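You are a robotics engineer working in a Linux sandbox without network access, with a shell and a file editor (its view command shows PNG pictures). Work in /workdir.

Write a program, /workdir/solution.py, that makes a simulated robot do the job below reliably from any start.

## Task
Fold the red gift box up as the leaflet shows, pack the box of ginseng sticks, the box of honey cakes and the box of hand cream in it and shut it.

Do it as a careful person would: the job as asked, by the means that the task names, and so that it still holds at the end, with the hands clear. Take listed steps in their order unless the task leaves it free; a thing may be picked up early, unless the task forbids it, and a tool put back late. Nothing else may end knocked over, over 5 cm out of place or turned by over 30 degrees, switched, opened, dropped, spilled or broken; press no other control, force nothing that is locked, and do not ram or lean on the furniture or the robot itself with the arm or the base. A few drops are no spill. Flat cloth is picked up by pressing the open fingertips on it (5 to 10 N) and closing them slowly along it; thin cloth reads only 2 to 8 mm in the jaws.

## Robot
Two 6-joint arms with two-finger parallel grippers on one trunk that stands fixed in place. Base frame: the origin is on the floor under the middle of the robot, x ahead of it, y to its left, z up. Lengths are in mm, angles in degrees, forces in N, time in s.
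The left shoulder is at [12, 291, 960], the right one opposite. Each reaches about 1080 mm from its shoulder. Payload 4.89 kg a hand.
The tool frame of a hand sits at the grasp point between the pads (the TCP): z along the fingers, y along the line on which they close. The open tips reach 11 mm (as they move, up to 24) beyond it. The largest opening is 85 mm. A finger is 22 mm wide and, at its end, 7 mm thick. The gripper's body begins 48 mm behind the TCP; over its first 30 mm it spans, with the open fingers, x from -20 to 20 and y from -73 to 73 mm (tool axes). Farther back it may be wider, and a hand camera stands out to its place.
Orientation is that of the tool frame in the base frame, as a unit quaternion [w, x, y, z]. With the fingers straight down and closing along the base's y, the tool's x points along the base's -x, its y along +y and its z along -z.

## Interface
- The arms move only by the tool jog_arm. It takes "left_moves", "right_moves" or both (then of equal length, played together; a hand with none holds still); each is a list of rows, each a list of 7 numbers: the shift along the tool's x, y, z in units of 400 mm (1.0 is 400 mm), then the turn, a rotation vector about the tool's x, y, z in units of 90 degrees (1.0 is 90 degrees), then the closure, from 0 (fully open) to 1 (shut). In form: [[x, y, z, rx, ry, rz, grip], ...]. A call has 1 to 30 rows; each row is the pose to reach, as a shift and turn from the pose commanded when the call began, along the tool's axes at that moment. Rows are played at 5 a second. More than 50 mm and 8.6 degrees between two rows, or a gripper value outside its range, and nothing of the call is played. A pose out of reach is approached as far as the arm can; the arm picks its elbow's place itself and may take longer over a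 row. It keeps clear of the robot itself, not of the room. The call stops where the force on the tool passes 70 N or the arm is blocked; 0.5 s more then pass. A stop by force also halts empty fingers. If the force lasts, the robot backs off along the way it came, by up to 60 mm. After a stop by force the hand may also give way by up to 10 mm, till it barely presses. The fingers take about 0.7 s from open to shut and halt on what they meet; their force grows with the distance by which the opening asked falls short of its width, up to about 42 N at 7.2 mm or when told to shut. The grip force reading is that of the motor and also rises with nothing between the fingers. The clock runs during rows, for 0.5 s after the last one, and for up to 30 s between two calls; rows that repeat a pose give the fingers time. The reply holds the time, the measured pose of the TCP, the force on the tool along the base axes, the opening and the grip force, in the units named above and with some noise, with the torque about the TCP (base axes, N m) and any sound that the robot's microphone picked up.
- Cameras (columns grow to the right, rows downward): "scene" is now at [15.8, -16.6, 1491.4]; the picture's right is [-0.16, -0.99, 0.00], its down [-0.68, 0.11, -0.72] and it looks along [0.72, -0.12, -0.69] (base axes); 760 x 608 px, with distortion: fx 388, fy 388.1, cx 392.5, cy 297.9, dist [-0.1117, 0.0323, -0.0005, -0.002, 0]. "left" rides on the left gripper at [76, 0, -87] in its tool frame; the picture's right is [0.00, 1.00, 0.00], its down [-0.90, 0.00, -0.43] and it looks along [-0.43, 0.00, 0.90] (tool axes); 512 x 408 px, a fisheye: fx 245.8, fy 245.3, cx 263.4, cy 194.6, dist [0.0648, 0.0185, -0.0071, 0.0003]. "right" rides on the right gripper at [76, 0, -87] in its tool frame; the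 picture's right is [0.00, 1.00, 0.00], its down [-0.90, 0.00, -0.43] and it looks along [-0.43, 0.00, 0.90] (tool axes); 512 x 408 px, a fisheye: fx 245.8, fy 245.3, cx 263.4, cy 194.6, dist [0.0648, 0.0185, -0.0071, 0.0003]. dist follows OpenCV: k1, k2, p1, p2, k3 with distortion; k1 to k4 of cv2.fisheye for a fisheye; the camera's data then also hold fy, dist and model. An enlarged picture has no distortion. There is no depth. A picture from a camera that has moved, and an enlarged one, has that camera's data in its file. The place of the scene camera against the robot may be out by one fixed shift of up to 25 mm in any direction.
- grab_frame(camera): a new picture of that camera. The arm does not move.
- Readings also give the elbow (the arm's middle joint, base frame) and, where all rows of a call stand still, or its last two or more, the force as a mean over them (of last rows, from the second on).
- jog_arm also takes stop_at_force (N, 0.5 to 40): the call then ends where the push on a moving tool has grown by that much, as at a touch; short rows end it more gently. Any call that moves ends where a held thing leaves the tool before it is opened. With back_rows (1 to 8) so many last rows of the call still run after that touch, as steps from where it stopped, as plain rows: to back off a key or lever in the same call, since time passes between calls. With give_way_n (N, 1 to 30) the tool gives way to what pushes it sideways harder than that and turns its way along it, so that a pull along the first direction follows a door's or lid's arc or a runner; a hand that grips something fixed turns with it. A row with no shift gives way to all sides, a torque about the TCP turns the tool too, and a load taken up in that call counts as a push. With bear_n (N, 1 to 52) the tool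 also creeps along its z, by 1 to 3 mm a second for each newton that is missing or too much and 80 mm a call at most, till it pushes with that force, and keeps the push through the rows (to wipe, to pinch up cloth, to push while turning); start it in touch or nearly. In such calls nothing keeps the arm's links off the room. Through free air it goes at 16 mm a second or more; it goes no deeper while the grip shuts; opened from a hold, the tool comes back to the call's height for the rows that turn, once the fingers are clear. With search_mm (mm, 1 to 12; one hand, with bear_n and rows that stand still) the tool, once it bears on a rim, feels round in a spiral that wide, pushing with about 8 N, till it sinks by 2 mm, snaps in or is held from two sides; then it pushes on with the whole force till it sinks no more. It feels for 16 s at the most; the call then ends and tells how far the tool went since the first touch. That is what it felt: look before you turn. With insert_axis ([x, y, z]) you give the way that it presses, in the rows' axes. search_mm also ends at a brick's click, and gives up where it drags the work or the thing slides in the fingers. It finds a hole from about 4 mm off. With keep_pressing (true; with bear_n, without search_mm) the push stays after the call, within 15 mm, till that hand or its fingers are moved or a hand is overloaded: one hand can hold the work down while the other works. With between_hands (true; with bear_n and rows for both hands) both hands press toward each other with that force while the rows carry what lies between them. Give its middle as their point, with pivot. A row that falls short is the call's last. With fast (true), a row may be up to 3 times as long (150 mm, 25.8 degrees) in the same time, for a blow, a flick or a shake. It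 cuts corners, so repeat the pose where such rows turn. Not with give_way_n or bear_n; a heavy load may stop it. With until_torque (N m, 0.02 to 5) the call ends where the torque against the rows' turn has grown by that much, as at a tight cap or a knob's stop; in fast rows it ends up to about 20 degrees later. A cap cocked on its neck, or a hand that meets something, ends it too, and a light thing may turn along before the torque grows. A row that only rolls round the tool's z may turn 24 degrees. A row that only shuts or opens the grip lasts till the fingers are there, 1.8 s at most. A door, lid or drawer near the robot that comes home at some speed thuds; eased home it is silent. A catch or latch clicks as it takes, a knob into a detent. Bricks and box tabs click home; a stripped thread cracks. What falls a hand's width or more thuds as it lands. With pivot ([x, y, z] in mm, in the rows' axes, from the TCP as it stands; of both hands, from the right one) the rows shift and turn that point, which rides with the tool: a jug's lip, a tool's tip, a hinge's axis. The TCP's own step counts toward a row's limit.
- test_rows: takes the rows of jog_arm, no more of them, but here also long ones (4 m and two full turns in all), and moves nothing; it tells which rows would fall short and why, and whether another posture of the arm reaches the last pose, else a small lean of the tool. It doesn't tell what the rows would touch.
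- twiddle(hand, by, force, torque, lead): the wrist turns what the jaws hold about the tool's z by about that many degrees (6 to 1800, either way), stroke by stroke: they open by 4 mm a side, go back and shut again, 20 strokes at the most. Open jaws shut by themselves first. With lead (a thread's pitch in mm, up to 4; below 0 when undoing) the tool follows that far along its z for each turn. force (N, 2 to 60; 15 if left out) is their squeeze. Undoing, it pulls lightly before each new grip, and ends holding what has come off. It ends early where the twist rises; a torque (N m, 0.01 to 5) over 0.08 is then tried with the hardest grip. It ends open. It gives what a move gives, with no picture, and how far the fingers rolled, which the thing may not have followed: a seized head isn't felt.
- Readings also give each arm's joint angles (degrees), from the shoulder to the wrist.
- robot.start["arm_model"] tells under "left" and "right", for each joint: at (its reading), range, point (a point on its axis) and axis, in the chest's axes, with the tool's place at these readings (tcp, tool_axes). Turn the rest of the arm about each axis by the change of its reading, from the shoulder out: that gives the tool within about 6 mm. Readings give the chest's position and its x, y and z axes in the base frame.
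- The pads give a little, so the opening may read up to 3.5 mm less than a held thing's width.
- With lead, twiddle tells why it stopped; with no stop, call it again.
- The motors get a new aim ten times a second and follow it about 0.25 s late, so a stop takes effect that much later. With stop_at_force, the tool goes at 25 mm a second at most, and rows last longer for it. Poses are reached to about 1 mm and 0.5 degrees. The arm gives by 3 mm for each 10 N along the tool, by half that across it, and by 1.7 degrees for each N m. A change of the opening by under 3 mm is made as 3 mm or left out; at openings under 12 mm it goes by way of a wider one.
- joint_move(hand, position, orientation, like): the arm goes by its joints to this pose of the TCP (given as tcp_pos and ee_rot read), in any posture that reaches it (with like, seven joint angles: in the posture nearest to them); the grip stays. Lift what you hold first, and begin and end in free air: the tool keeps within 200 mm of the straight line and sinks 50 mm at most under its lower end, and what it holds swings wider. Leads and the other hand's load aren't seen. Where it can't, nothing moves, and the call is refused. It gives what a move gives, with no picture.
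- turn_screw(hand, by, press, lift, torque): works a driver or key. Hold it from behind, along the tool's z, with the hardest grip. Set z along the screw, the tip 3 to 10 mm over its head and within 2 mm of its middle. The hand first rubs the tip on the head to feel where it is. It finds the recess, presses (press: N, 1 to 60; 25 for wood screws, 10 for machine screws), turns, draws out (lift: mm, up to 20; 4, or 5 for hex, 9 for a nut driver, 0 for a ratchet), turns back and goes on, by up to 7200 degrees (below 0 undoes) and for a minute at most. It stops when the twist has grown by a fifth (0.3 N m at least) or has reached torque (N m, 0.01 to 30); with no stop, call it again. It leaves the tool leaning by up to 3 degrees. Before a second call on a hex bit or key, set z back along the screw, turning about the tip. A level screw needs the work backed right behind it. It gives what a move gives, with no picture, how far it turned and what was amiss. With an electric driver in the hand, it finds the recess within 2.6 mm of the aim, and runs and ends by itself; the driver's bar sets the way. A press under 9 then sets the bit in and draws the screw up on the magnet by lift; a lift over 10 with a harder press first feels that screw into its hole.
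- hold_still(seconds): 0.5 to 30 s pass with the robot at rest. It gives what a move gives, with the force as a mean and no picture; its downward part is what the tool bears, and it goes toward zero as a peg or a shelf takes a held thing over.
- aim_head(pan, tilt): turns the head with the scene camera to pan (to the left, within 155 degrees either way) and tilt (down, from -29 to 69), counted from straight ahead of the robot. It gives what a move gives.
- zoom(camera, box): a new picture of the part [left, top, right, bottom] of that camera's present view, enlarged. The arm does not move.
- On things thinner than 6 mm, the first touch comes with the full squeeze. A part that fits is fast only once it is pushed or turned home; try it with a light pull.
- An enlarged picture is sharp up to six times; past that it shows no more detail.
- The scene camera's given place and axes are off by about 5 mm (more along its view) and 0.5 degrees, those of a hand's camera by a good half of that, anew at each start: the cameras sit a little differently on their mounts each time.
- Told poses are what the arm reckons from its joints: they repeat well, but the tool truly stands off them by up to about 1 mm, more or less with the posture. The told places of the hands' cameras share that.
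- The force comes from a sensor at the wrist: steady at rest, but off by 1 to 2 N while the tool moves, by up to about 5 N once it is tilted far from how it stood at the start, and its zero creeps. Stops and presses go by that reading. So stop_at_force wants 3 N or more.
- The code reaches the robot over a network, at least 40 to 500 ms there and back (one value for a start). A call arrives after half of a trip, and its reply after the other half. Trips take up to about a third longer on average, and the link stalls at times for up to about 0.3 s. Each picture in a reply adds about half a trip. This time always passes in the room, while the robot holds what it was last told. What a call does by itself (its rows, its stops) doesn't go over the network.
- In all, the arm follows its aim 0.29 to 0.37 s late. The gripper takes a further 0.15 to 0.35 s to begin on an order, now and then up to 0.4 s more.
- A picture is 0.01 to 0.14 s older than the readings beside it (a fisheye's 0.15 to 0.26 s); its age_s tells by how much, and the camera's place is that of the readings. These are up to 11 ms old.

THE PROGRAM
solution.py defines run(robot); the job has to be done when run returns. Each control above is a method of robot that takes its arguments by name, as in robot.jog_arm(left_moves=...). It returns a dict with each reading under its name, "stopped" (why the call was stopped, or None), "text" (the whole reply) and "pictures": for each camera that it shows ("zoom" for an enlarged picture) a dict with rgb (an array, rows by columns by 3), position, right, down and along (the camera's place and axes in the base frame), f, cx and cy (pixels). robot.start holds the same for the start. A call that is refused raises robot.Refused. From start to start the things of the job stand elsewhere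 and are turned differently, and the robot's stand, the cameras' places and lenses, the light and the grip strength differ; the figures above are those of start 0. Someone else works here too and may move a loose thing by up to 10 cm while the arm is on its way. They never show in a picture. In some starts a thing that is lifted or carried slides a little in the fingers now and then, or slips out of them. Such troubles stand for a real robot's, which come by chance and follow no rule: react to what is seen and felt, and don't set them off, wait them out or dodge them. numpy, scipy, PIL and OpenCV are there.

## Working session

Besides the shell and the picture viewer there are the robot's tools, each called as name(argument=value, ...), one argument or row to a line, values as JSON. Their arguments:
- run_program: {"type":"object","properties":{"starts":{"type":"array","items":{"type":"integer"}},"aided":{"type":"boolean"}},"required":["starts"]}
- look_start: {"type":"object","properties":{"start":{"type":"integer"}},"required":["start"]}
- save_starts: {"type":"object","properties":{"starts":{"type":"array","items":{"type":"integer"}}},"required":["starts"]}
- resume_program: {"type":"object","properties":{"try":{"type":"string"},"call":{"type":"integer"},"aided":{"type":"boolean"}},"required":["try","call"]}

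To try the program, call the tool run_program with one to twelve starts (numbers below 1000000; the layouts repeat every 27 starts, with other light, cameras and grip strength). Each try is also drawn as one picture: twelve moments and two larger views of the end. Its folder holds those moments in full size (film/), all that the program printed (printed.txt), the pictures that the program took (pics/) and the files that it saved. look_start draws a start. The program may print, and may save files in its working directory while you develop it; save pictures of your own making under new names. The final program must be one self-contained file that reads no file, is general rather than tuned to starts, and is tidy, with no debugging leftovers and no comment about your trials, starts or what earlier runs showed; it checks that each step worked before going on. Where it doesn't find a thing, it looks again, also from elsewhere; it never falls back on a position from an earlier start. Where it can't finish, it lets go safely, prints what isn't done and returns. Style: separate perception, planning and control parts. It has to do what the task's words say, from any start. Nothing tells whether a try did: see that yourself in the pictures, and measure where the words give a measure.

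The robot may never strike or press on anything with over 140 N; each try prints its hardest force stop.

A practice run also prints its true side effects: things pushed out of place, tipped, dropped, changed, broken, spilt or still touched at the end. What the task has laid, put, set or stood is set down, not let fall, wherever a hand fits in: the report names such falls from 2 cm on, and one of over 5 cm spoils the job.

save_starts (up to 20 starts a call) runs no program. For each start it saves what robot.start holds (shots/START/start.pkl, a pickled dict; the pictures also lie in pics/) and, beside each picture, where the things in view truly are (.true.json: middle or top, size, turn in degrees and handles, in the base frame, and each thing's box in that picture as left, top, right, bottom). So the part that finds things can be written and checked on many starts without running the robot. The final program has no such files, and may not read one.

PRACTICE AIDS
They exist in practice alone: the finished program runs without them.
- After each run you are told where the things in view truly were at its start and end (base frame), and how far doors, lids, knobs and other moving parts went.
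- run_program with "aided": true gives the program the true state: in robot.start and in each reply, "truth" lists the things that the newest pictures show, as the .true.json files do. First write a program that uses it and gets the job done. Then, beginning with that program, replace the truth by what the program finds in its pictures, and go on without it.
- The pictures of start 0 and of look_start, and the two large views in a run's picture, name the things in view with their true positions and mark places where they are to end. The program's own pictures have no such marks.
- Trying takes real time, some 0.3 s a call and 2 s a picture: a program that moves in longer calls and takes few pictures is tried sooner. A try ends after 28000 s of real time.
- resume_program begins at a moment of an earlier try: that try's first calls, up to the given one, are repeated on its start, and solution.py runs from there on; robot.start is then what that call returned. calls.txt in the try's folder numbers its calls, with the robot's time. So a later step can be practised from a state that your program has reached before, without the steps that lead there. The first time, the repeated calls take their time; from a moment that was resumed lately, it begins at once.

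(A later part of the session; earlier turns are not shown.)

```bash
cd /workdir && cat dev/lib0.py
```

```text
import numpy as np, pickle
from scipy.spatial.transform import Rotation as Rot
np.set_printoptions(precision=1,suppress=True,linewidth=200)
def quat(q): return Rot.from_quat([q[1],q[2],q[3],q[0]]).as_matrix()
def rot(ax,deg):
    if isinstance(ax,str): ax=np.eye(3)['xyz'.index(ax)]
    ax=np.array(ax,float); return Rot.from_rotvec(ax/np.linalg.norm(ax)*deg,degrees=True).as_matrix()
def V(*a): return np.array(a,float)
def tipext(gap):
    dy=37-(85.4-gap)/2
    return 11+np.sqrt(57.5**2-dy**2)-44
def tool(heading,lean=0,toward=0):
    """fingers down, camera on the side `heading` (deg); the body leans by lean deg to the side `toward`."""
    R=rot('z',heading)@np.diag([1.,-1,-1])
    return rot([-np.sin(np.radians(toward)),np.cos(np.radians(toward)),0],lean)@R
NOM={'back wall':(0,96.5),'front wall':(0,-96.5),'left back ear':(-121.4,95),'left front ear':(-121.4,-95),'right back ear':(121.4,95),'right front ear':(121.4,-95),
 'left inner wall':(-217.1,0),'right inner wall':(217.1,0),'left lid wing':(-115,191.1),'right lid wing':(115,191.1),'left outer wall':(-136.2,0),'right outer wall':(136.2,0),
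 'left wall top':(-176.9,0),'right wall top':(176.9,0),'lid':(0,191.5),'tuck flap':(0,282.6)}
SHORT={'back wall':'B','front wall':'F','left back ear':'lbe','left front ear':'lfe','right back ear':'rbe','right front ear':'rfe','left inner wall':'li','right inner wall':'ri','left lid wing':'lw','right lid wing':'rw','left outer wall':'lo','right outer wall':'ro','left wall top':'lt','right wall top':'rt','lid':'L','tuck flap':'T'}
import builtins
def print(*a):
    with open('log.txt','a') as f: builtins.print(*a,file=f)
class Bot:
    def __init__(s,robot):
        s.r=robot; s.s=robot.start; s.cmd={}; s.g={}; s.T={}; s.n=0; s.dirty={'left','right'}
        s.O=V(0,0,0); s.B=np.eye(3)
        s.take(robot.start)
        for h in ('left','right'):
            s.sync(h); s.g[h]=float(np.clip(1-s.s[h+'_finger_gap']/85,0,1))
            if s.g[h]>.97: s.g[h]=1.
    def take(s,r):
        if 'left_tcp_pos' in r: s.s=r
        s.T={t['name'].replace('red gift box ',''):t for t in r.get('truth',[])}
        return r
    def sync(s,h): s.cmd[h]=(np.array(s.s[h+'_tcp_pos']),quat(s.s[h+'_ee_rot']))
    def frame(s,flat=True):
        b=s.T['red gift box']; c=V(*b['centre']); y=b['yaw']
        if flat:
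            N=[n for n in s.T if n in NOM and s.T[n]['centre'][2]<731]
            A=np.array([NOM[n] for n in N]+[(0,0)]); Q=np.array([s.T[n]['centre'][:2] for n in N]+[c[:2]])
            a=A-A.mean(0); q=Q-Q.mean(0); y=np.degrees(np.arctan2((a[:,0]*q[:,1]-a[:,1]*q[:,0]).sum(),(a*q).sum()))
            c[:2]=Q.mean(0)-rot('z',y)[:2,:2]@A.mean(0)
        s.O=V(c[0],c[1],725); s.B=rot('z',y); s.yaw=y
    def ext(s,h): return tipext(85*(1-s.g[h]))
    def tip(s,h,cmd=False):
        p,R=s.cmd[h] if cmd else (np.array(s.s[h+'_tcp_pos']),quat(s.s[h+'_ee_rot']))
        return s.B.T@(p+R[:,2]*s.ext(h)-s.O)
    def ori(s,h): return s.B.T@s.cmd[h][1]
    def force(s,h): return s.B.T@np.array(s.s[h+'_contact_force'])
    def ang(s):
        b=s.T.get('red gift box')
        o=' '.join(f"{SHORT[n]}={t['now']:.0f}" for n,t in sorted(s.T.items()) if n in SHORT and abs(t['now'])>0.5)
        if b: o+=f" box{s.B.T@(V(*b['centre'])-s.O)} y{b['yaw']-s.yaw:.0f} t{b['tilt']}"
        return o
    def log(s,h,tag=''):
        print(f"#{s.n} {tag} {h[0]} tip{s.tip(h)} F{s.force(h)} gap{s.s[h+'_finger_gap']} | {s.ang()}", (s.s['stopped'] or '')[:200], *[l for l in s.s['text'].split('\n') if 'reach' in l or 'ound' in l or 'hear' in l or 'click' in l or 'micro' in l])
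    def dense(s,h,way,step,turn=8):
        p,R=s.cmd[h]; g=s.g[h]; out=[]
        for w in way:
            R1=s.B@w[1] if w[1] is not None else R
            g1=w[2] if len(w)>2 else g
            p1=s.O+s.B@V(*w[0])-R1[:,2]*tipext(85*(1-g1))
            rv=Rot.from_matrix(R.T@R1).as_rotvec()
            n=int(max(np.linalg.norm(p1-p)/step,np.degrees(np.linalg.norm(rv))/turn))+1
            for k in range(1,n+1): out.append((p+(p1-p)*k/n,R@Rot.from_rotvec(rv*k/n).as_matrix(),g+(g1-g)*k/n))
            p,R,g=p1,R1,g1
        return out
    def play(s,P,**kw):
        n=max(len(v) for v in P.values())
        P={h:v+[v[-1]]*(n-len(v)) for h,v in P.items()}
        for i in range(0,n,30):
            a={}
            for h,v in P.items():
                p0,R0=s.cmd[h]
                a[h+'_moves']=[[float(x) for x in list(R0.T@(p-p0)/400)+list(Rot.from_matrix(R0.T@R).as_rotvec(degrees=True)/90)+[g]] for p,R,g in v[i:i+30]]
            r=s.take(s.r.jog_arm(**a,**kw)); s.n+=1
            for h,v in P.items():
                p,R,g=v[i:i+30][-1]; s.cmd[h]=(p,R); s.g[h]=g
                if r['stopped'] or 'bear_n' in kw or 'give_way_n' in kw or 'out of reach' in r['text']: s.sync(h); s.dirty.add(h)
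                elif h in s.dirty and np.linalg.norm(r[h+'_contact_force'])<4: s.sync(h); s.dirty.discard(h)
            if r['stopped']: break
            if 'out of reach' in r['text']:
                for h in P: s.log(h,'SHORT')
                raise RuntimeError('short')
        return r
    def go(s,h,*way,step=40,tag=None,**kw):
        r=s.play({h:s.dense(h,way,step)},**kw)
        if tag is not None or r['stopped'] or 'out of reach' in r['text']: s.log(h,tag or '')
        return r
    def both(s,L,R,step=40,tag=None,**kw):
        r=s.play({'left':s.dense('left',L,step),'right':s.dense('right',R,step)},**kw)
        if tag is not None or r['stopped'] or 'out of reach' in r['text']: s.log('left',tag or ''); s.log('right',tag or '')
        return r
    def still(s,t=.5):
        s.n+=1; return s.take(s.r.hold_still(seconds=t))
    def shot(s,at=(0,0,30),size=170):
        if not hasattr(s,'cam'):
            s.cam=s.r.start['pictures'].get('scene') or s.r.grab_frame(camera='scene')['pictures']['scene']
        c=s.cam; d=s.O+s.B@V(*at)-c['position']; z=d@c['along']
        u=c['cx']+c['f']*(d@c['right'])/z; v=c['cy']+c['f']*(d@c['down'])/z
        s.n+=1; return s.take(s.r.zoom(camera='scene',box=[int(u-size*.625),int(v-size/2),int(u+size*.625),int(v+size/2)]))
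    def grab(s,c):
        s.n+=1; return s.take(s.r.grab_frame(camera=c))

def G(gap): return 1-gap/85
def padpose(pt,R,gap,out):
    """the tip edge of the pad that lies towards `out` is at pt"""
    s=np.sign(R[:,1]@out); return (V(*pt)-R[:,1]*s*gap/2,R,G(gap))
def hold(b,h,xy,R,gap,force=28,top=3,via=120):
    low=abs(R[2,0])*11+abs(R[2,1])*(gap/2+7)
    b.go(h,((*xy,via),R,G(gap)),((*xy,top+low+6),R))
    b.go(h,((*xy,top+low-.5-force/3.6),R),step=3,tag='hold')
def letgo(b,h,z=120):
    t=b.tip(h,True); b.go(h,((t[0],t[1],t[2]+14),None),step=5); b.go(h,((t[0],t[1],z),None))
PARK={'left':((-330,-40,200),tool(-90)),'right':((330,-40,200),tool(-90))}
def park(b,*H):
    if len(H)==2: b.both([PARK['left']],[PARK['right']])
    else: b.go(H[0],PARK[H[0]])
def slide(b):
    b.frame(); y0=b.yaw; c0=b.O[:2].copy(); b.O=V(0,0,725); b.B=np.eye(3); b.yaw=0
    def P(s,c,y,z,k=1): return ((*(c+rot('z',y)[:2,:2]@V(156+k,-71.5-k)*s),z),tool(y-90),1)
    b.both([P(-1,c0,y0,120,12),P(-1,c0,y0,9,12)],[P(1,c0,y0,120,12),P(1,c0,y0,9,12)])
    b.both([P(-1,c0,y0,.3,12),P(-1,c0,y0,.3)],[P(1,c0,y0,.3,12),P(1,c0,y0,.3)],step=4,tag='down')
    c1=V(560,0); c2=V(585,60); n=int(max(np.linalg.norm(c1-c0)/15,1))+1; m=int(abs(y0+90)/5)+1
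    path=[(c0+(c1-c0)*k/n,y0) for k in range(1,n+1)]+[(c1,y0+(-90-y0)*k/m) for k in range(1,m+1)]+[(c1+(c2-c1)*k/6,-90) for k in range(1,7)]
    b.both([P(-1,c,y,.3) for c,y in path],[P(1,c,y,.3) for c,y in path],tag='slid')
    b.both([P(-1,c2,-90,1,6),P(-1,c2,-90,60,6)],[P(1,c2,-90,1,6),P(1,c2,-90,60,6)])
    b.O=V(*c2,725); b.B=rot('z',-90); b.yaw=-90; park(b,'left','right')
    b.grab('scene'); b.frame(); print('frame',b.O,b.yaw)
def aim(shaft,close,cam):
    """orientation from the shaft direction (tip to wrist), the closing line and the rough side of the camera"""
    z=-V(*shaft)/np.linalg.norm(shaft); y=V(*close)-z*(z@V(*close)); y/=np.linalg.norm(y); x=np.cross(y,z)
    if x@V(*cam)<0: x,y=-x,-y
    return np.stack([x,y,z],1)
sind=lambda a:np.sin(np.radians(a)); cosd=lambda a:np.cos(np.radians(a))
def fpt(a,r,n=0,x=0): return V(x,-59,1.5)+V(0,-cosd(a),sind(a))*r+V(0,sind(a),cosd(a))*n
def bpt(a,r,n=0,x=0): return V(x,59,1.5)+V(0,cosd(a),sind(a))*r+V(0,-sind(a),cosd(a))*n
def fliftpose(a,c): return padpose(fpt(a,75.5-c,-1.2,26),tool(0,7,-90),36,V(0,-1,0))
def wingpose(a,x=None,n=-1.5):
    r=np.interp(a,[90,125],[138,100]); gap=np.interp(a,[110,145],[50,35])
    lam=np.interp(a,[2.5,6,10,15,40,90,160],[55,65,73,77,74,65,63]); m=V(0,-sind(a),cosd(a))
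    if x is None: x=np.interp(a,[2.5,6,10,15],[128,122,110,97])
    R=aim((sind(lam),0,cosd(lam)),m,(cosd(lam)*sind(a),-cosd(a),-sind(lam)*sind(a)))
    return padpose(bpt(a,r,n,x),R,gap,-m)
def up(w,*d): return (w[0]+(V(0,0,d[0]) if len(d)==1 else V(*d)),*w[1:])
def hold(b,h,xy,R,gap,force=28,top=3,via=120):
    low=abs(R[2,0])*11+abs(R[2,1])*(gap/2+7)
    b.go(h,((*xy,via),R,G(gap))); f0=b.force(h); b.go(h,((*xy,top+low+6),R))
    t=V(*xy,top+low-force/3.6); b.go(h,(t,R),step=3)
    for _ in range(3):
        e=b.force(h)-f0-V(0,0,force)
        if np.linalg.norm(e)<.12*force+1: break
        t=t+e*V(.3,.3,.33); b.go(h,(t,R),step=3)
    b.log(h,'hold')
def compress(b,h,pose,P,out,Z=-1.2):
    w=pose(0,-8); b.go(h,up(w,100),up(w,6)); f0=b.force(h)
    b.go(h,up(w,Z),step=3); c=P/2.5
    for _ in range(5):
        b.go(h,up(pose(0,c),Z),step=3,tag=f'push{c:.1f}'); f=(b.force(h)-f0)@out
        if f>P-1: break
        c+=min(4,(P-f)/1.6)
    return c
def precrease(b):
    hold(b,'left',(15,20),tool(-90,22,110),85,30)
    b.frame()
    c=compress(b,'right',fliftpose,14,V(0,-1,0))
    for a in (21,42): b.go('right',*[fliftpose(k,c) for k in range(a-18,a+1,3)],tag=f'a{a}')
    b.go('right',*[fliftpose(k,c) for k in range(39,20,-3)],fliftpose(18,0),fliftpose(18,-10),up(fliftpose(18,-10),60),tag='free')
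def backwall(b,top=153):
    w=wingpose(2.5,185); b.go('right',((200,-60,150),None),up(w,100))
    letgo(b,'left',80); hold(b,'left',(-20,-112),tool(-90),60,12,via=80)
    b.go('right',w,wingpose(2.5,132),step=15,tag='under')
    letgo(b,'left',60); hold(b,'left',(5,0),tool(-90,20,-135),85,25,via=60); b.grab('scene')
    for a0,a1 in((5,20),(24,44),(48,88)): b.go('right',*[wingpose(k) for k in range(a0,a1+1,3 if a0==5 else 4)],tag=f'a{a1}')
    b.shot((0,30,90),200)
    b.go('right',*[wingpose(k) for k in range(85,39,-5)],tag='a40')
    letgo(b,'left'); hold(b,'left',(-195,0),tool(180,15,180),85,25)
    for a0,a1 in((45,90),(95,120),(top-25,top)): b.go('right',*[wingpose(k) for k in range(a0,a1+1,5)],tag=f'a{a1}')
    b.shot((0,30,90),200)
    for a0,a1 in((top-8,110),(105,90),(85,70)): b.go('right',*[wingpose(k) for k in range(a0,a1-1,-5)],tag=f'a{a1}')
    w=wingpose(70); b.go('right',up(w,50,0,30),up(w,130,0,60),tag='off')
    letgo(b,'left')
    b.shot((0,30,90),200)
SIDE={1:'right',-1:'left'}
def touch(pt,n,R):
    """shut fingers, their end touching the plane through pt from the side n"""
    return (V(*pt)+n*(7*abs(n@R[:,1])+11*abs(n@R[:,0])),R,1)
def shaft(lean,az): return V(sind(lean)*cosd(az),sind(lean)*sind(az),cosd(lean))
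def fpushpose(a,r=62):
    m=V(0,sind(a),cosd(a)); sh=shaft(np.interp(a,[35,90,150],[54,42,26]),np.interp(a,[35,90,150],[-52,-50,-25]))
    R=aim(sh,V(0,sind(min(a,75)),cosd(min(a,75))),(1,0,0))
    return padpose(fpt(a,r,-1.5-11*abs(R[:,0]@m)*(a>30),62),R,30,-V(0,1,1))
FHOLD=((-50,29),tool(-90),70)
def frontwall(b,top=150):
    hold(b,'left',*FHOLD,28,via=140); b.grab('scene'); b.frame(False)
    w=fpushpose(8); w0=up(w,18,-24,0); b.go('right',up(w0,60,0,120),up(w0,20),w0,w,step=30,tag='under')
    for a0,a1 in((12,52),(56,96),(top-48,top)): b.go('right',*[fpushpose(k) for k in range(a0,a1+1,4)],tag=f'f{a1}')
    b.shot((0,0,50),200)
    b.go('right',*[fpushpose(k) for k in range(top-5,64,-5)]); w=fpushpose(65)
    b.go('right',up(w,10,-25,60),up(w,150,0,90),tag='off')
def earpose(s,t,e,A=80,rho=42,r=20):
    wp=bpt if t>0 else fpt; P=lambda rho,n:wp(A,r,rho*sind(e)+n*cosd(e),s*(95+rho*cosd(e)-n*sind(e)))
    az=np.interp(e,[0,90],[15,0]); R=aim((s*sind(50)*cosd(az),t*sind(50)*sind(az),cosd(50)),(0,0,1),(0,-1,0))
    return touch(P(rho,-1.5),P(rho,-2.5)-P(rho,-1.5),R)
def sidehold(s): return ((-45*s,0),tool(180 if s>0 else 0,15,180 if s>0 else 0),60)
def ears(b,s,top=130):
    h=SIDE[s]
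    for t in (-1,1):
        w=earpose(s,t,-15); b.go(h,up(w,s*70,0,70),up(w,s*30,0,20),w)
        for e0,e1 in((-10,60),(66,top)): b.go(h,*[earpose(s,t,e) for e in np.linspace(e0,e1,12)],tag=f'ear{e1}')
        b.go(h,*[earpose(s,t,e) for e in np.linspace(top-8,62,9)]); w=earpose(s,t,62); b.go(h,up(w,s*40,0,20),up(w,s*90,0,70),tag='off')
def sideR(s,lam): return tool(-90,lam,0 if s>0 else 180)
def sliftpose(s,a,c): return padpose((s*(177+(77-c)*cosd(a)+1.2*sind(a)),0,1.5+(77-c)*sind(a)-1.2*cosd(a)),sideR(s,7+a),36,V(s,0,0))
def sramp(s,th):
    r=np.interp(th,[12,30],[136,130]); return padpose((s*(98.3+r*cosd(th)),0,1.5+r*sind(th)),sideR(s,np.interp(th,[45,100],[45,25])),36,V(s,0,0))
def sinner(s,u,z,lam,gap): return padpose((s*u,0,z),sideR(s,lam),gap,V(-s,0,0))
def sraise(s,th):
    lam=np.interp(th,[45,100],[45,35]); return sinner(s,98.3+128*cosd(th)+7*cosd(lam),1.5+128*sind(th)-7*sind(lam),lam,70)
def sfold(s,psi,d=54):
    t=(90-psi)/2; lam=np.interp(psi,[-90,-60,-20,0,30,60],[0,6,17,20,25,33]); n=V(sind(psi),cosd(psi))
    p=V(98.3-6.8*sind(t),76.5+6.8*cosd(t))+d*V(-cosd(psi),sind(psi))+n*(1.5+7*max(0,sind(psi-lam)))
    return sinner(s,*p,lam,min(70,(100.3-p[0])/cosd(lam)))
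def sidewall(b,s):
    h=SIDE[s]; c=compress(b,h,lambda a,c:sliftpose(s,a,c),8,V(s,0,0))
    b.go(h,*[sliftpose(s,a,c) for a in range(2,21,2)],tag='lift')
    b.go(h,sramp(s,12),step=4,tag='ramp')
    for a0,a1 in((15,45),(50,100)): b.go(h,*[sramp(s,a) for a in range(a0,a1+1,5)],tag=f'up{a1}')
    b.shot((s*60,0,60),200)
    b.go(h,*[sramp(s,a) for a in range(92,43,-8)]); w=sramp(s,44); w=up(w,s*45,0,45); b.go(h,w,tag='free')
    w2=sraise(s,42); b.go(h,up(w2,s*50,0,20),w2,tag='behind')
    b.go(h,*[sraise(s,a) for a in range(47,98,5)],tag='up')
    b.go(h,*[sfold(s,a) for a in range(60,-1,-6)],tag='flat'); b.shot((s*60,0,60),200)
    for a0,a1 in((-3,-30),(-33,-60),(-63,-90)): b.go(h,*[sfold(s,a) for a in range(a0,a1-1,-3)],tag=f'down{a1}')
    b.shot((s*60,0,60),200)
def bpress(a,r=60):
    sh=shaft(np.interp(a,[65,100,140,170],[65,48,25,12]),np.interp(a,[65,140],[65,70])); n=V(0,sind(a),-cosd(a))
    return touch(bpt(a,r,-1.5,40),n,aim(sh,(0,1,-.3),(1,0,0)))
def fpushpose(a,r=62):
    m=V(0,sind(a),cosd(a)); sh=shaft(np.interp(a,[35,90,150,170],[54,42,30,26]),np.interp(a,[35,90,150],[-52,-50,-50]))
    R=aim(sh,V(0,sind(min(a,75)),cosd(min(a,75))),(1,0,0))
    return padpose(fpt(a,r,-1.5-11*abs(R[:,0]@m)*(a>30)-7*max(0,-cosd(a)),62),R,30,-V(0,1,1))
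def earpose(s,t,e,A=88,rho=42,r=14):
    wp=bpt if t>0 else fpt; P=lambda rho,n:wp(A,r,rho*sind(e)+n*cosd(e),s*(95+rho*cosd(e)-n*sind(e)))
    az=np.interp(e,[0,90,165],[25,0,-22]); R=aim((s*sind(52)*cosd(az),t*sind(52)*sind(az),cosd(52)),(0,0,1),(0,-1,0))
    return touch(P(rho,-1.5),P(rho,-2.5)-P(rho,-1.5),R)
def sidehold(s): return ((-76*s,-4),tool(-90,7,-90),60)
def sideR(s,lam): return rot('x',6)@tool(-90,lam,0 if s>0 else 180)
WALLHOLD=((-195,0),tool(180,15,180),85)
def fpushpose(a,r=62):
    m=V(0,sind(a),cosd(a)); sh=shaft(np.interp(a,[35,90,150,170],[54,42,30,28]),np.interp(a,[35,90,150],[-52,-50,-52]))
    R=aim(sh,V(0,sind(min(a,75)),cosd(min(a,75))),(1,0,0))
    return padpose(fpt(a,r,-1.5-11*abs(R[:,0]@m)*(a>30),62),R,30,-V(0,1,1))
def earpose(s,t,e,A=88,rho=36,r=14):
    wp=bpt if t>0 else fpt; P=lambda rho,n:wp(A,r,rho*sind(e)+n*cosd(e),s*(95+rho*cosd(e)-n*sind(e)))
    az=np.interp(e,[0,90,130,165],[25,4,-8,-21]); R=aim((s*sind(52)*cosd(az),t*sind(52)*sind(az),cosd(52)),(0,0,1),(0,-1,0))
    return touch(P(rho,-1.5),P(rho,-2.5)-P(rho,-1.5),R)
def sidehold(s): return ((-92*s,-2),rot('x',6)@tool(-90,1.5,0 if s>0 else 180),54)
def bpress(a):
    I=lambda *v:np.interp(a,[40,90,105,120,136,172],v)
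    n=V(0,sind(a),-cosd(a)); rr=V(0,cosd(a),sind(a)); g=I(0,4,14,28,46,72); eta=I(38,28,30,33,36,20)
    sh=cosd(g)*(V(cosd(eta),0,0)+sind(eta)*rr)+sind(g)*n
    R=aim(sh,sind(eta)*V(1,0,0)-cosd(eta)*rr if a<=105 else np.cross(sh,n*I(1,1,1,.7,.3,0)+V(0,1,0)*I(0,0,0,.3,.7,1)),(0,-1,.3))
    return touch(bpt(a,I(125,125,118,98,62,62),-1.5,I(122,118,84,70,62,50)),n,R)
def backwall(b,top=174):
    w=wingpose(2.5,185); b.go('right',((200,-60,150),None),up(w,100))
    letgo(b,'left',80); hold(b,'left',(-20,-112),tool(-90),60,12,via=80)
    b.go('right',w,wingpose(2.5,132),step=15,tag='under')
    letgo(b,'left',60); hold(b,'left',(5,0),tool(-90,20,-135),85,25,via=60); b.grab('scene')
    for a0,a1 in((5,20),(24,44),(48,88)): b.go('right',*[wingpose(k) for k in range(a0,a1+1,3 if a0==5 else 4)],tag=f'a{a1}')
    b.go('right',*[wingpose(k) for k in range(82,33,-6)],tag='a34'); b.go('right',up(wingpose(34),90,0,20),tag='off')
    letgo(b,'left'); hold(b,'left',*WALLHOLD,28); b.grab('scene'); b.frame(False)
    w=bpress(30); b.go('right',up(w,70,0,25),w,tag='behind')
    for a0,a1 in((35,100),(103,136),(139,160),(162,top)): b.go('right',*[bpress(k) for k in np.linspace(a0,a1,12)],tag=f'a{a1}')
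    b.shot((0,0,50),200)
    for a0,a1 in((top-4,136),(132,100),(96,76)): b.go('right',*[bpress(k) for k in np.linspace(a0,a1,9)],tag=f'a{a1}')
    b.go('right',up(bpress(76),90,0,30),tag='off')
def frontwall(b,top=174):
    b.grab('scene'); b.frame(False)
    w=fpushpose(8); w0=up(w,18,-24,0); b.go('right',((230,-20,160),tool(-60,30,-20)),up(w0,60,0,120),up(w0,20),w0,w,step=30,tag='under')
    for a0,a1 in((12,52),(56,96),(100,150),(152,top)): b.go('right',*[fpushpose(k) for k in np.linspace(a0,a1,12)],tag=f'f{a1}')
    b.shot((0,0,50),200)
    b.go('right',*[fpushpose(k) for k in range(top-5,72,-5)]); w=fpushpose(72)
    b.go('right',up(w,10,-25,60),up(w,150,0,90),tag='off')
def ears(b,s,top=172):
    h=SIDE[s]
    for t in (-1,1):
        w=earpose(s,t,-35); b.go(h,up(w,s*70,0,70),up(w,s*30,0,20),w)
        for e0,e1 in((-30,60),(66,130),(134,top)): b.go(h,*[earpose(s,t,e) for e in np.linspace(e0,e1,12)],tag=f'ear{e1}')
        b.go(h,*[earpose(s,t,e) for e in np.linspace(top-8,72,12)]); w=earpose(s,t,72); b.go(h,up(w,s*40,0,20),up(w,s*90,0,70),tag='off')
def sliftpose(s,a,c): return padpose((s*(177+(77-c)*cosd(a)+1.2*sind(a)),0,1.5+(77-c)*sind(a)-1.2*cosd(a)),sideR(s,7+a*.9) if a>20 else rot('x',.3*a)@tool(-90,7+a*.9,0 if s>0 else 180),36,V(s,0,0))
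def sramp(s,th):
    r=np.interp(th,[20,45],[121,126]); return padpose((s*(98.3+r*cosd(th)),0,1.5+r*sind(th)),sideR(s,np.interp(th,[45,100],[45,25])),36,V(s,0,0))
def sidewall(b,s):
    h=SIDE[s]; c=compress(b,h,lambda a,c:sliftpose(s,a,c),8,V(s,0,0))
    b.go(h,*[sliftpose(s,a,c) for a in range(3,46,3)],tag='lift')
    b.go(h,sramp(s,20),step=5,tag='ramp')
    for a0,a1 in((25,45),(50,100)): b.go(h,*[sramp(s,a) for a in range(a0,a1+1,5)],tag=f'up{a1}')
    b.go(h,*[sramp(s,a) for a in range(92,35,-8)]); w=sramp(s,36); w=up(w,s*45,0,45); b.go(h,w,tag='free')
    w2=sraise(s,38); b.go(h,up(w2,s*50,0,20),w2,tag='behind')
    b.go(h,*[sraise(s,a) for a in range(42,98,5)],tag='up')
    b.go(h,*[sfold(s,a) for a in range(60,-1,-6)],tag='flat'); b.shot((s*60,0,60),200)
    for a0,a1 in((-3,-30),(-33,-51),(-54,-72),(-75,-90)): b.go(h,*[sfold(s,a) for a in range(a0,a1-1,-3)],tag=f'down{a1}')
    b.shot((s*60,0,60),200)
def shold(b,s):
    hold(b,SIDE[-s],*sidehold(s),30,via=130); b.grab('scene'); b.frame(False)
FHOLD=((-50,35),tool(-90,11,-90),70)
def fpushpose(a,r=62,gap=30):
    m=V(0,sind(a),cosd(a)); sh=shaft(np.interp(a,[35,90,150,170],[54,42,30,28]),np.interp(a,[35,90,150],[-52,-50,-52]))
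    R=aim(sh,V(0,sind(min(a,75)),cosd(min(a,75))),(1,0,0))
    return padpose(fpt(a,r,-1.5-11*abs(R[:,0]@m)*(a>30),62),R,gap,-V(0,1,1))
FHOLD=((-50,29),tool(-90),70)
def sweep(b,h,pose,*A,n=12,tag=''):
    for a0,a1 in zip(A,A[1:]): b.go(h,*[pose(k) for k in np.linspace(a0,a1,n+1)[1:]],tag=f'{tag}{a1}')
def wait(b,h,t): b.still(t); b.log(h,'wait')
def backfirst(b):
    w=wingpose(2.5,185); b.go('right',((200,-60,150),None),up(w,100))
    letgo(b,'left',80); hold(b,'left',(-20,-112),tool(-90),60,12,via=80)
    b.go('right',w,wingpose(2.5,132),step=15,tag='under')
    letgo(b,'left',60); hold(b,'left',*FHOLD,28,via=60); b.grab('scene')
    sweep(b,'right',wingpose,2.5,20,72,tag='a'); wait(b,'right',5)
    sweep(b,'right',wingpose,72,30,n=7,tag='a'); b.go('right',up(wingpose(30),90,0,20),tag='off')
def frontwall(b,top=155):
    b.grab('scene'); b.frame(False)
    w=fpushpose(8); w0=up(w,18,-24,0); b.go('right',((230,-20,160),tool(-60,30,-20)),up(w0,60,0,120),up(w0,20),w0,w,step=30,tag='under')
    sweep(b,'right',fpushpose,8,96,top,n=18,tag='f'); wait(b,'right',8)
    P=lambda k:fpushpose(k,gap=np.interp(k,[90,120],[55,30]))
    sweep(b,'right',P,top,78,tag='f'); w=P(78)
    b.go('right',up(w,25,-32,55),up(w,150,0,90),tag='off')
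def backwall(b,top=157):
    letgo(b,'left',130); hold(b,'left',*WALLHOLD,28,via=130); b.grab('scene'); b.frame(False)
    w=bpress(25); b.go('right',((260,100,120),tool(-60,45,10),1),up(w,70,0,25),w,tag='behind')
    sweep(b,'right',bpress,25,100,136,top,tag='a'); wait(b,'right',8); b.shot((0,0,50),200)
    sweep(b,'right',bpress,top,136,100,78,n=9,tag='a')
    b.go('right',up(bpress(78),90,0,30),tag='off')
def earpose(s,t,e,A=88,rho=36,r=14):
    wp=bpt if t>0 else fpt; P=lambda rho,n:wp(A,r,rho*sind(e)+n*cosd(e),s*(95+rho*cosd(e)-n*sind(e)))
    az=np.interp(e,[0,90,130,165],[8,4,-8,-21]); R=aim((s*sind(52)*cosd(az),t*sind(52)*sind(az),cosd(52)),(0,0,1),(0,-1,0))
    return touch(P(rho,-1.5),P(rho,-2.5)-P(rho,-1.5),R)
def ears(b,s,top=154):
    h=SIDE[s]
    for t in (-1,1):
        P=lambda e:earpose(s,t,e); w=up(P(-10),0,t*35,0); b.go(h,up(w,s*70,0,70),up(w,s*30,0,20),w)
        sweep(b,h,P,-20,90,top,n=15,tag='ear'); wait(b,h,6)
        sweep(b,h,P,top,76,tag='ear'); w=P(76); b.go(h,up(w,s*40,0,20),up(w,s*90,0,70),tag='off')
def backfirst(b):
    w=wingpose(2.5,185); b.go('right',((200,-60,150),None),up(w,100))
    letgo(b,'left',80); hold(b,'left',(-20,-112),tool(-90),60,12,via=80)
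    b.go('right',w,wingpose(2.5,132),step=15,tag='under')
    letgo(b,'left',60); hold(b,'left',(5,0),tool(-90,24,-120),85,25,via=60); b.grab('scene')
    sweep(b,'right',wingpose,2.5,20,102,n=16,tag='a'); wait(b,'right',5)
    sweep(b,'right',wingpose,102,42,n=10,tag='a'); b.go('right',up(wingpose(42),90,0,20),tag='off')
    letgo(b,'left',40); hold(b,'left',*FHOLD,28,via=40)
def backwall(b,top=157):
    letgo(b,'left',130); hold(b,'left',*WALLHOLD,28,via=130); b.grab('scene'); b.frame(False)
    w=bpress(36); b.go('right',((280,100,130),tool(-60,45,10),1),up(w,70,0,25),w,tag='behind')
    sweep(b,'right',bpress,36,100,136,top,tag='a'); wait(b,'right',8); b.shot((0,0,50),200)
    sweep(b,'right',bpress,top,136,100,78,n=9,tag='a')
    b.go('right',up(bpress(78),90,0,30),tag='off')
def erectpose(s,t,a):
    wp=bpt if t>0 else fpt; R=aim((s*sind(62)*cosd(8),t*sind(62)*sind(8),cosd(62)),(0,0,1),(0,-1,0))
    return touch(wp(a,48,-1.5,s*80),wp(a,48,-1)-wp(a,48,0),R)
def erect(b,s):
    h=SIDE[s]
    for t in (1,-1):
        w=erectpose(s,t,68); b.go(h,up(w,s*90,0,30),w); sweep(b,h,lambda a:erectpose(s,t,a),68,95,n=8,tag='erect'); sweep(b,h,lambda a:erectpose(s,t,a),95,75,n=5,tag='erect')
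        b.go(h,up(erectpose(s,t,75),s*90,0,30))
def seat(b,s):
    h=SIDE[s]; R=sideR(s,0)
    b.go(h,((s*95,0,24),R,G(4)),((s*95,0,24),R),((s*95,0,24),R),tag='squeeze')
    for z in (21,18,15,12): b.go(h,((s*95,0,z),R),step=1.5,tag=f'z{z}')
    b.go(h,((s*95,0,14),R,G(30)),((s*95,0,14),R),((s*95,0,14),R),tag='open')
ITEMS=[('box of ginseng sticks',125,54),('box of honey cakes',110,52),('box of hand cream',120,42)]
def tobox(b,p): return b.B.T@(V(*p)-b.O)
def items(b): print('  items',*[f"{n[7:12]}{tobox(b,b.T[n]['centre'])} y{b.T[n]['yaw']-b.yaw:.0f} t{b.T[n]['tilt']}" for n,_,_ in ITEMS if n in b.T])
def pack(b,i,ph,a=16,hi=6):
    n,L,W=ITEMS[i]; h='right'; t=b.T[n]; c=tobox(b,t['centre']); y=t['yaw']-b.yaw
    R=tool(y,ph,y+180); p=c-rot('z',y)@V(L/2-a,0,0); p[2]=4+hi+11*sind(ph)*.5
    b.go(h,((300,0,150),tool(0,ph,180),G(W+22)),(p+V(0,0,90)-rot('z',y)@V(40,0,0),R)); b.grab('right')
    b.go(h,(p+V(0,0,25),R)); b.go(h,(p,R),step=8,tag='at'); f0=b.force(h)
    b.go(h,(p,R,G(W-8))); b.cmd[h]=b.cmd[h]; b.still(.6); b.log(h,'grip'); items(b)
    b.go(h,(p+V(0,0,15),R),step=8); b.go(h,(p+V(0,0,50)-rot('z',y)@V(30,0,0),R)); b.still(.5); b.log(h,'lift'); b.grab('right'); items(b)
    floor=3+17*i; over=p[2]-4; arm=L-a; zt=43
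    be=max(np.degrees(np.arcsin(max(0,zt-floor-over-4)/arm)),ph-22,0); zt=floor+1+over*cosd(be)+arm*sind(be)+2.3
    R2=rot('x',5)@tool(0,ph-be,180); q=V(-L/2+a,-4,zt); print('beta',be,zt)
    b.go(h,((300,0,60),tool(0,ph,180)),((190,-10,115),rot('x',5)@tool(0,ph,180)),((q[0]+30,-10,115),None),(q+V(0,-7,80),R2)); b.grab('right'); items(b)
    b.go(h,(q+V(0,-1.7,20),R2),step=15,tag='near'); b.go(h,(q,R2),step=5,tag='down'); b.shot((0,0,50),160); items(b)
    b.go(h,(q,R2,G(W+6))); b.still(.6); b.log(h,'open')
    b.go(h,(q-R2[:,2]*100,R2),step=20); b.grab('right'); items(b)
def pinchpose(s,gap,z=60): return ((s*95,-27,z),tool(-90,20,-90),G(gap))
def pinch(b,s):
    h=SIDE[s]; w=pinchpose(s,34); b.go(h,up(w,s*60,-50,90),up(w,0,-20,55),up(w,0,-8,22)); b.go(h,w,step=10); b.go(h,pinchpose(s,0)); b.still(.8); b.go(h,pinchpose(s,0,57),step=2,tag='pinch')
def unpinch(b,s):
    h=SIDE[s]; w=pinchpose(s,34); b.go(h,w); b.still(.6); b.go(h,up(w,0,-20,55),up(w,s*140,-50,90),step=25)
def wpose(s,e,rho=48,r=62):
    C=V(s*(87+rho*cosd(e)+1.5*sind(e)),59-rho*sind(e)+1.5*cosd(e),76.5+r); az=np.interp(e,[0,70],[20,0])
    R=aim((s*sind(60)*cosd(az),sind(60)*sind(az),cosd(60)),(-s*sind(az),cosd(az),0),(0,0,-1))
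    C[1]+=np.interp(e,[80,100],[7,0]); gap=np.interp(e,[80,95],[56,61.5-C[1]])
    return padpose(C+R[:,0]*11,R,gap,V(0,-1,0))
def wing(b,s,top=163):
    h=SIDE[s]; P=lambda e:wpose(s,e); w=P(-22)
    b.go(h,((s*260,-20,170),tool(90-90*s,45,90-90*s),G(56)),up(w,s*70,0,30),w)
    sweep(b,h,P,-22,30,90,130,top,n=10,tag='w'); wait(b,h,6); b.shot((0,30,120),200)
    sweep(b,h,P,top,84,n=14,tag='w'); b.go(h,up(P(84),s*60,0,20),((s*260,-20,170),tool(-90)),tag='off')
def lpt(L,r,n=0,x=0): return V(x,59,76.5)+r*V(0,-sind(L),cosd(L))+n*V(0,-cosd(L),-sind(L))
def tpt(L,T,d,n=0,x=0): return lpt(L,114.4,0,x)+d*V(0,-sind(L+T),cosd(L+T))+n*V(0,-cosd(L+T),-sind(L+T))
def forkpose(T,gap=7,L=0): return (tpt(L,T,34,0,-25),tool(180,L+T,-90),G(gap))
def fork(b,top=105):
    h='left'; w=forkpose(0,36); b.go(h,((-230,-20,300),tool(180),G(36)),up(w,60),w); b.go(h,forkpose(0)); b.still(.6); b.log(h,'fork')
    sweep(b,h,forkpose,0,30,top,n=12,tag='T'); b.shot((0,30,150),200); sweep(b,h,forkpose,top,52,n=10,tag='T')
    w=forkpose(52,36); b.go(h,w); b.still(.6); b.go(h,(w[0]-w[1][:,2]*55,w[1]),tag='off')
def straddle(L,T,d=48,r=66,slack=0):
    A=tpt(L,T,d,-1.5); Bk=lpt(L,r,-1.5-slack); e=Bk-A; return ((A+Bk)/2,tool(180,np.degrees(np.arctan2(e[2],e[1])),-90),G(np.linalg.norm(e)))
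def fork(b,top=84):
    h='left'; w=forkpose(0,36); b.go(h,((-230,-20,300),tool(180),G(36)),up(w,60),w); b.go(h,forkpose(0)); b.still(.6); b.log(h,'fork')
    sweep(b,h,forkpose,0,30,top,n=12,tag='T'); wait(b,h,4); b.shot((0,30,150),200); sweep(b,h,forkpose,top,42,n=10,tag='T')
    w=forkpose(42,36); b.go(h,w); b.still(.6); b.go(h,(w[0]-w[1][:,2]*55,w[1]),tag='off')
def flappush(T,d=46): return padpose(tpt(0,T,d,-1.5)+V(0,np.interp(T,[75,90],[7,0]),0),tool(180,np.interp(T,[70,110],[0,-14]),-90),np.interp(T,[80,110],[80,62]),V(0,-1,0))
def straddle(L,T,d=46,r=72,slack=0):
    A=tpt(L,T,d,-1.5); Bk=lpt(L,r,-1.5-slack); e=Bk-A; return ((A+Bk)/2,tool(180,np.degrees(np.arctan2(e[2],e[1])),-90),G(np.linalg.norm(e)))
def lidpush(L,lean=0,gap=85): return padpose(lpt(L,72,-1.5),tool(180,lean,-90),gap,V(0,1,0))
def shut(b):
    h='left'; b.go(h,up(flappush(35),30),flappush(35)); sweep(b,h,flappush,35,75,110,n=8,tag='T')
    S=lambda L:straddle(L,np.interp(L,[0,20],[110,113])); sweep(b,h,S,0,25,45,n=8,tag='L'); b.shot((0,0,90),170); sweep(b,h,S,45,53,61,n=4,tag='L'); b.shot((0,0,90),170)
    e=S(61)[1][:,1]; l0=np.degrees(np.arcsin(abs(e[2]))); g0=85*(1-S(61)[2])
    b.go(h,*[lidpush(61+k*4,l0*(1-k),g0+(85-g0)*k) for k in np.linspace(0,1,9)[1:]],tag='free')
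    sweep(b,h,lidpush,65,78,91,n=6,tag='L'); wait(b,h,6); b.go(h,up(lidpush(91),20),step=4); b.go(h,((-230,-20,200),None)); b.shot((0,0,50),140); wait(b,h,10)
```

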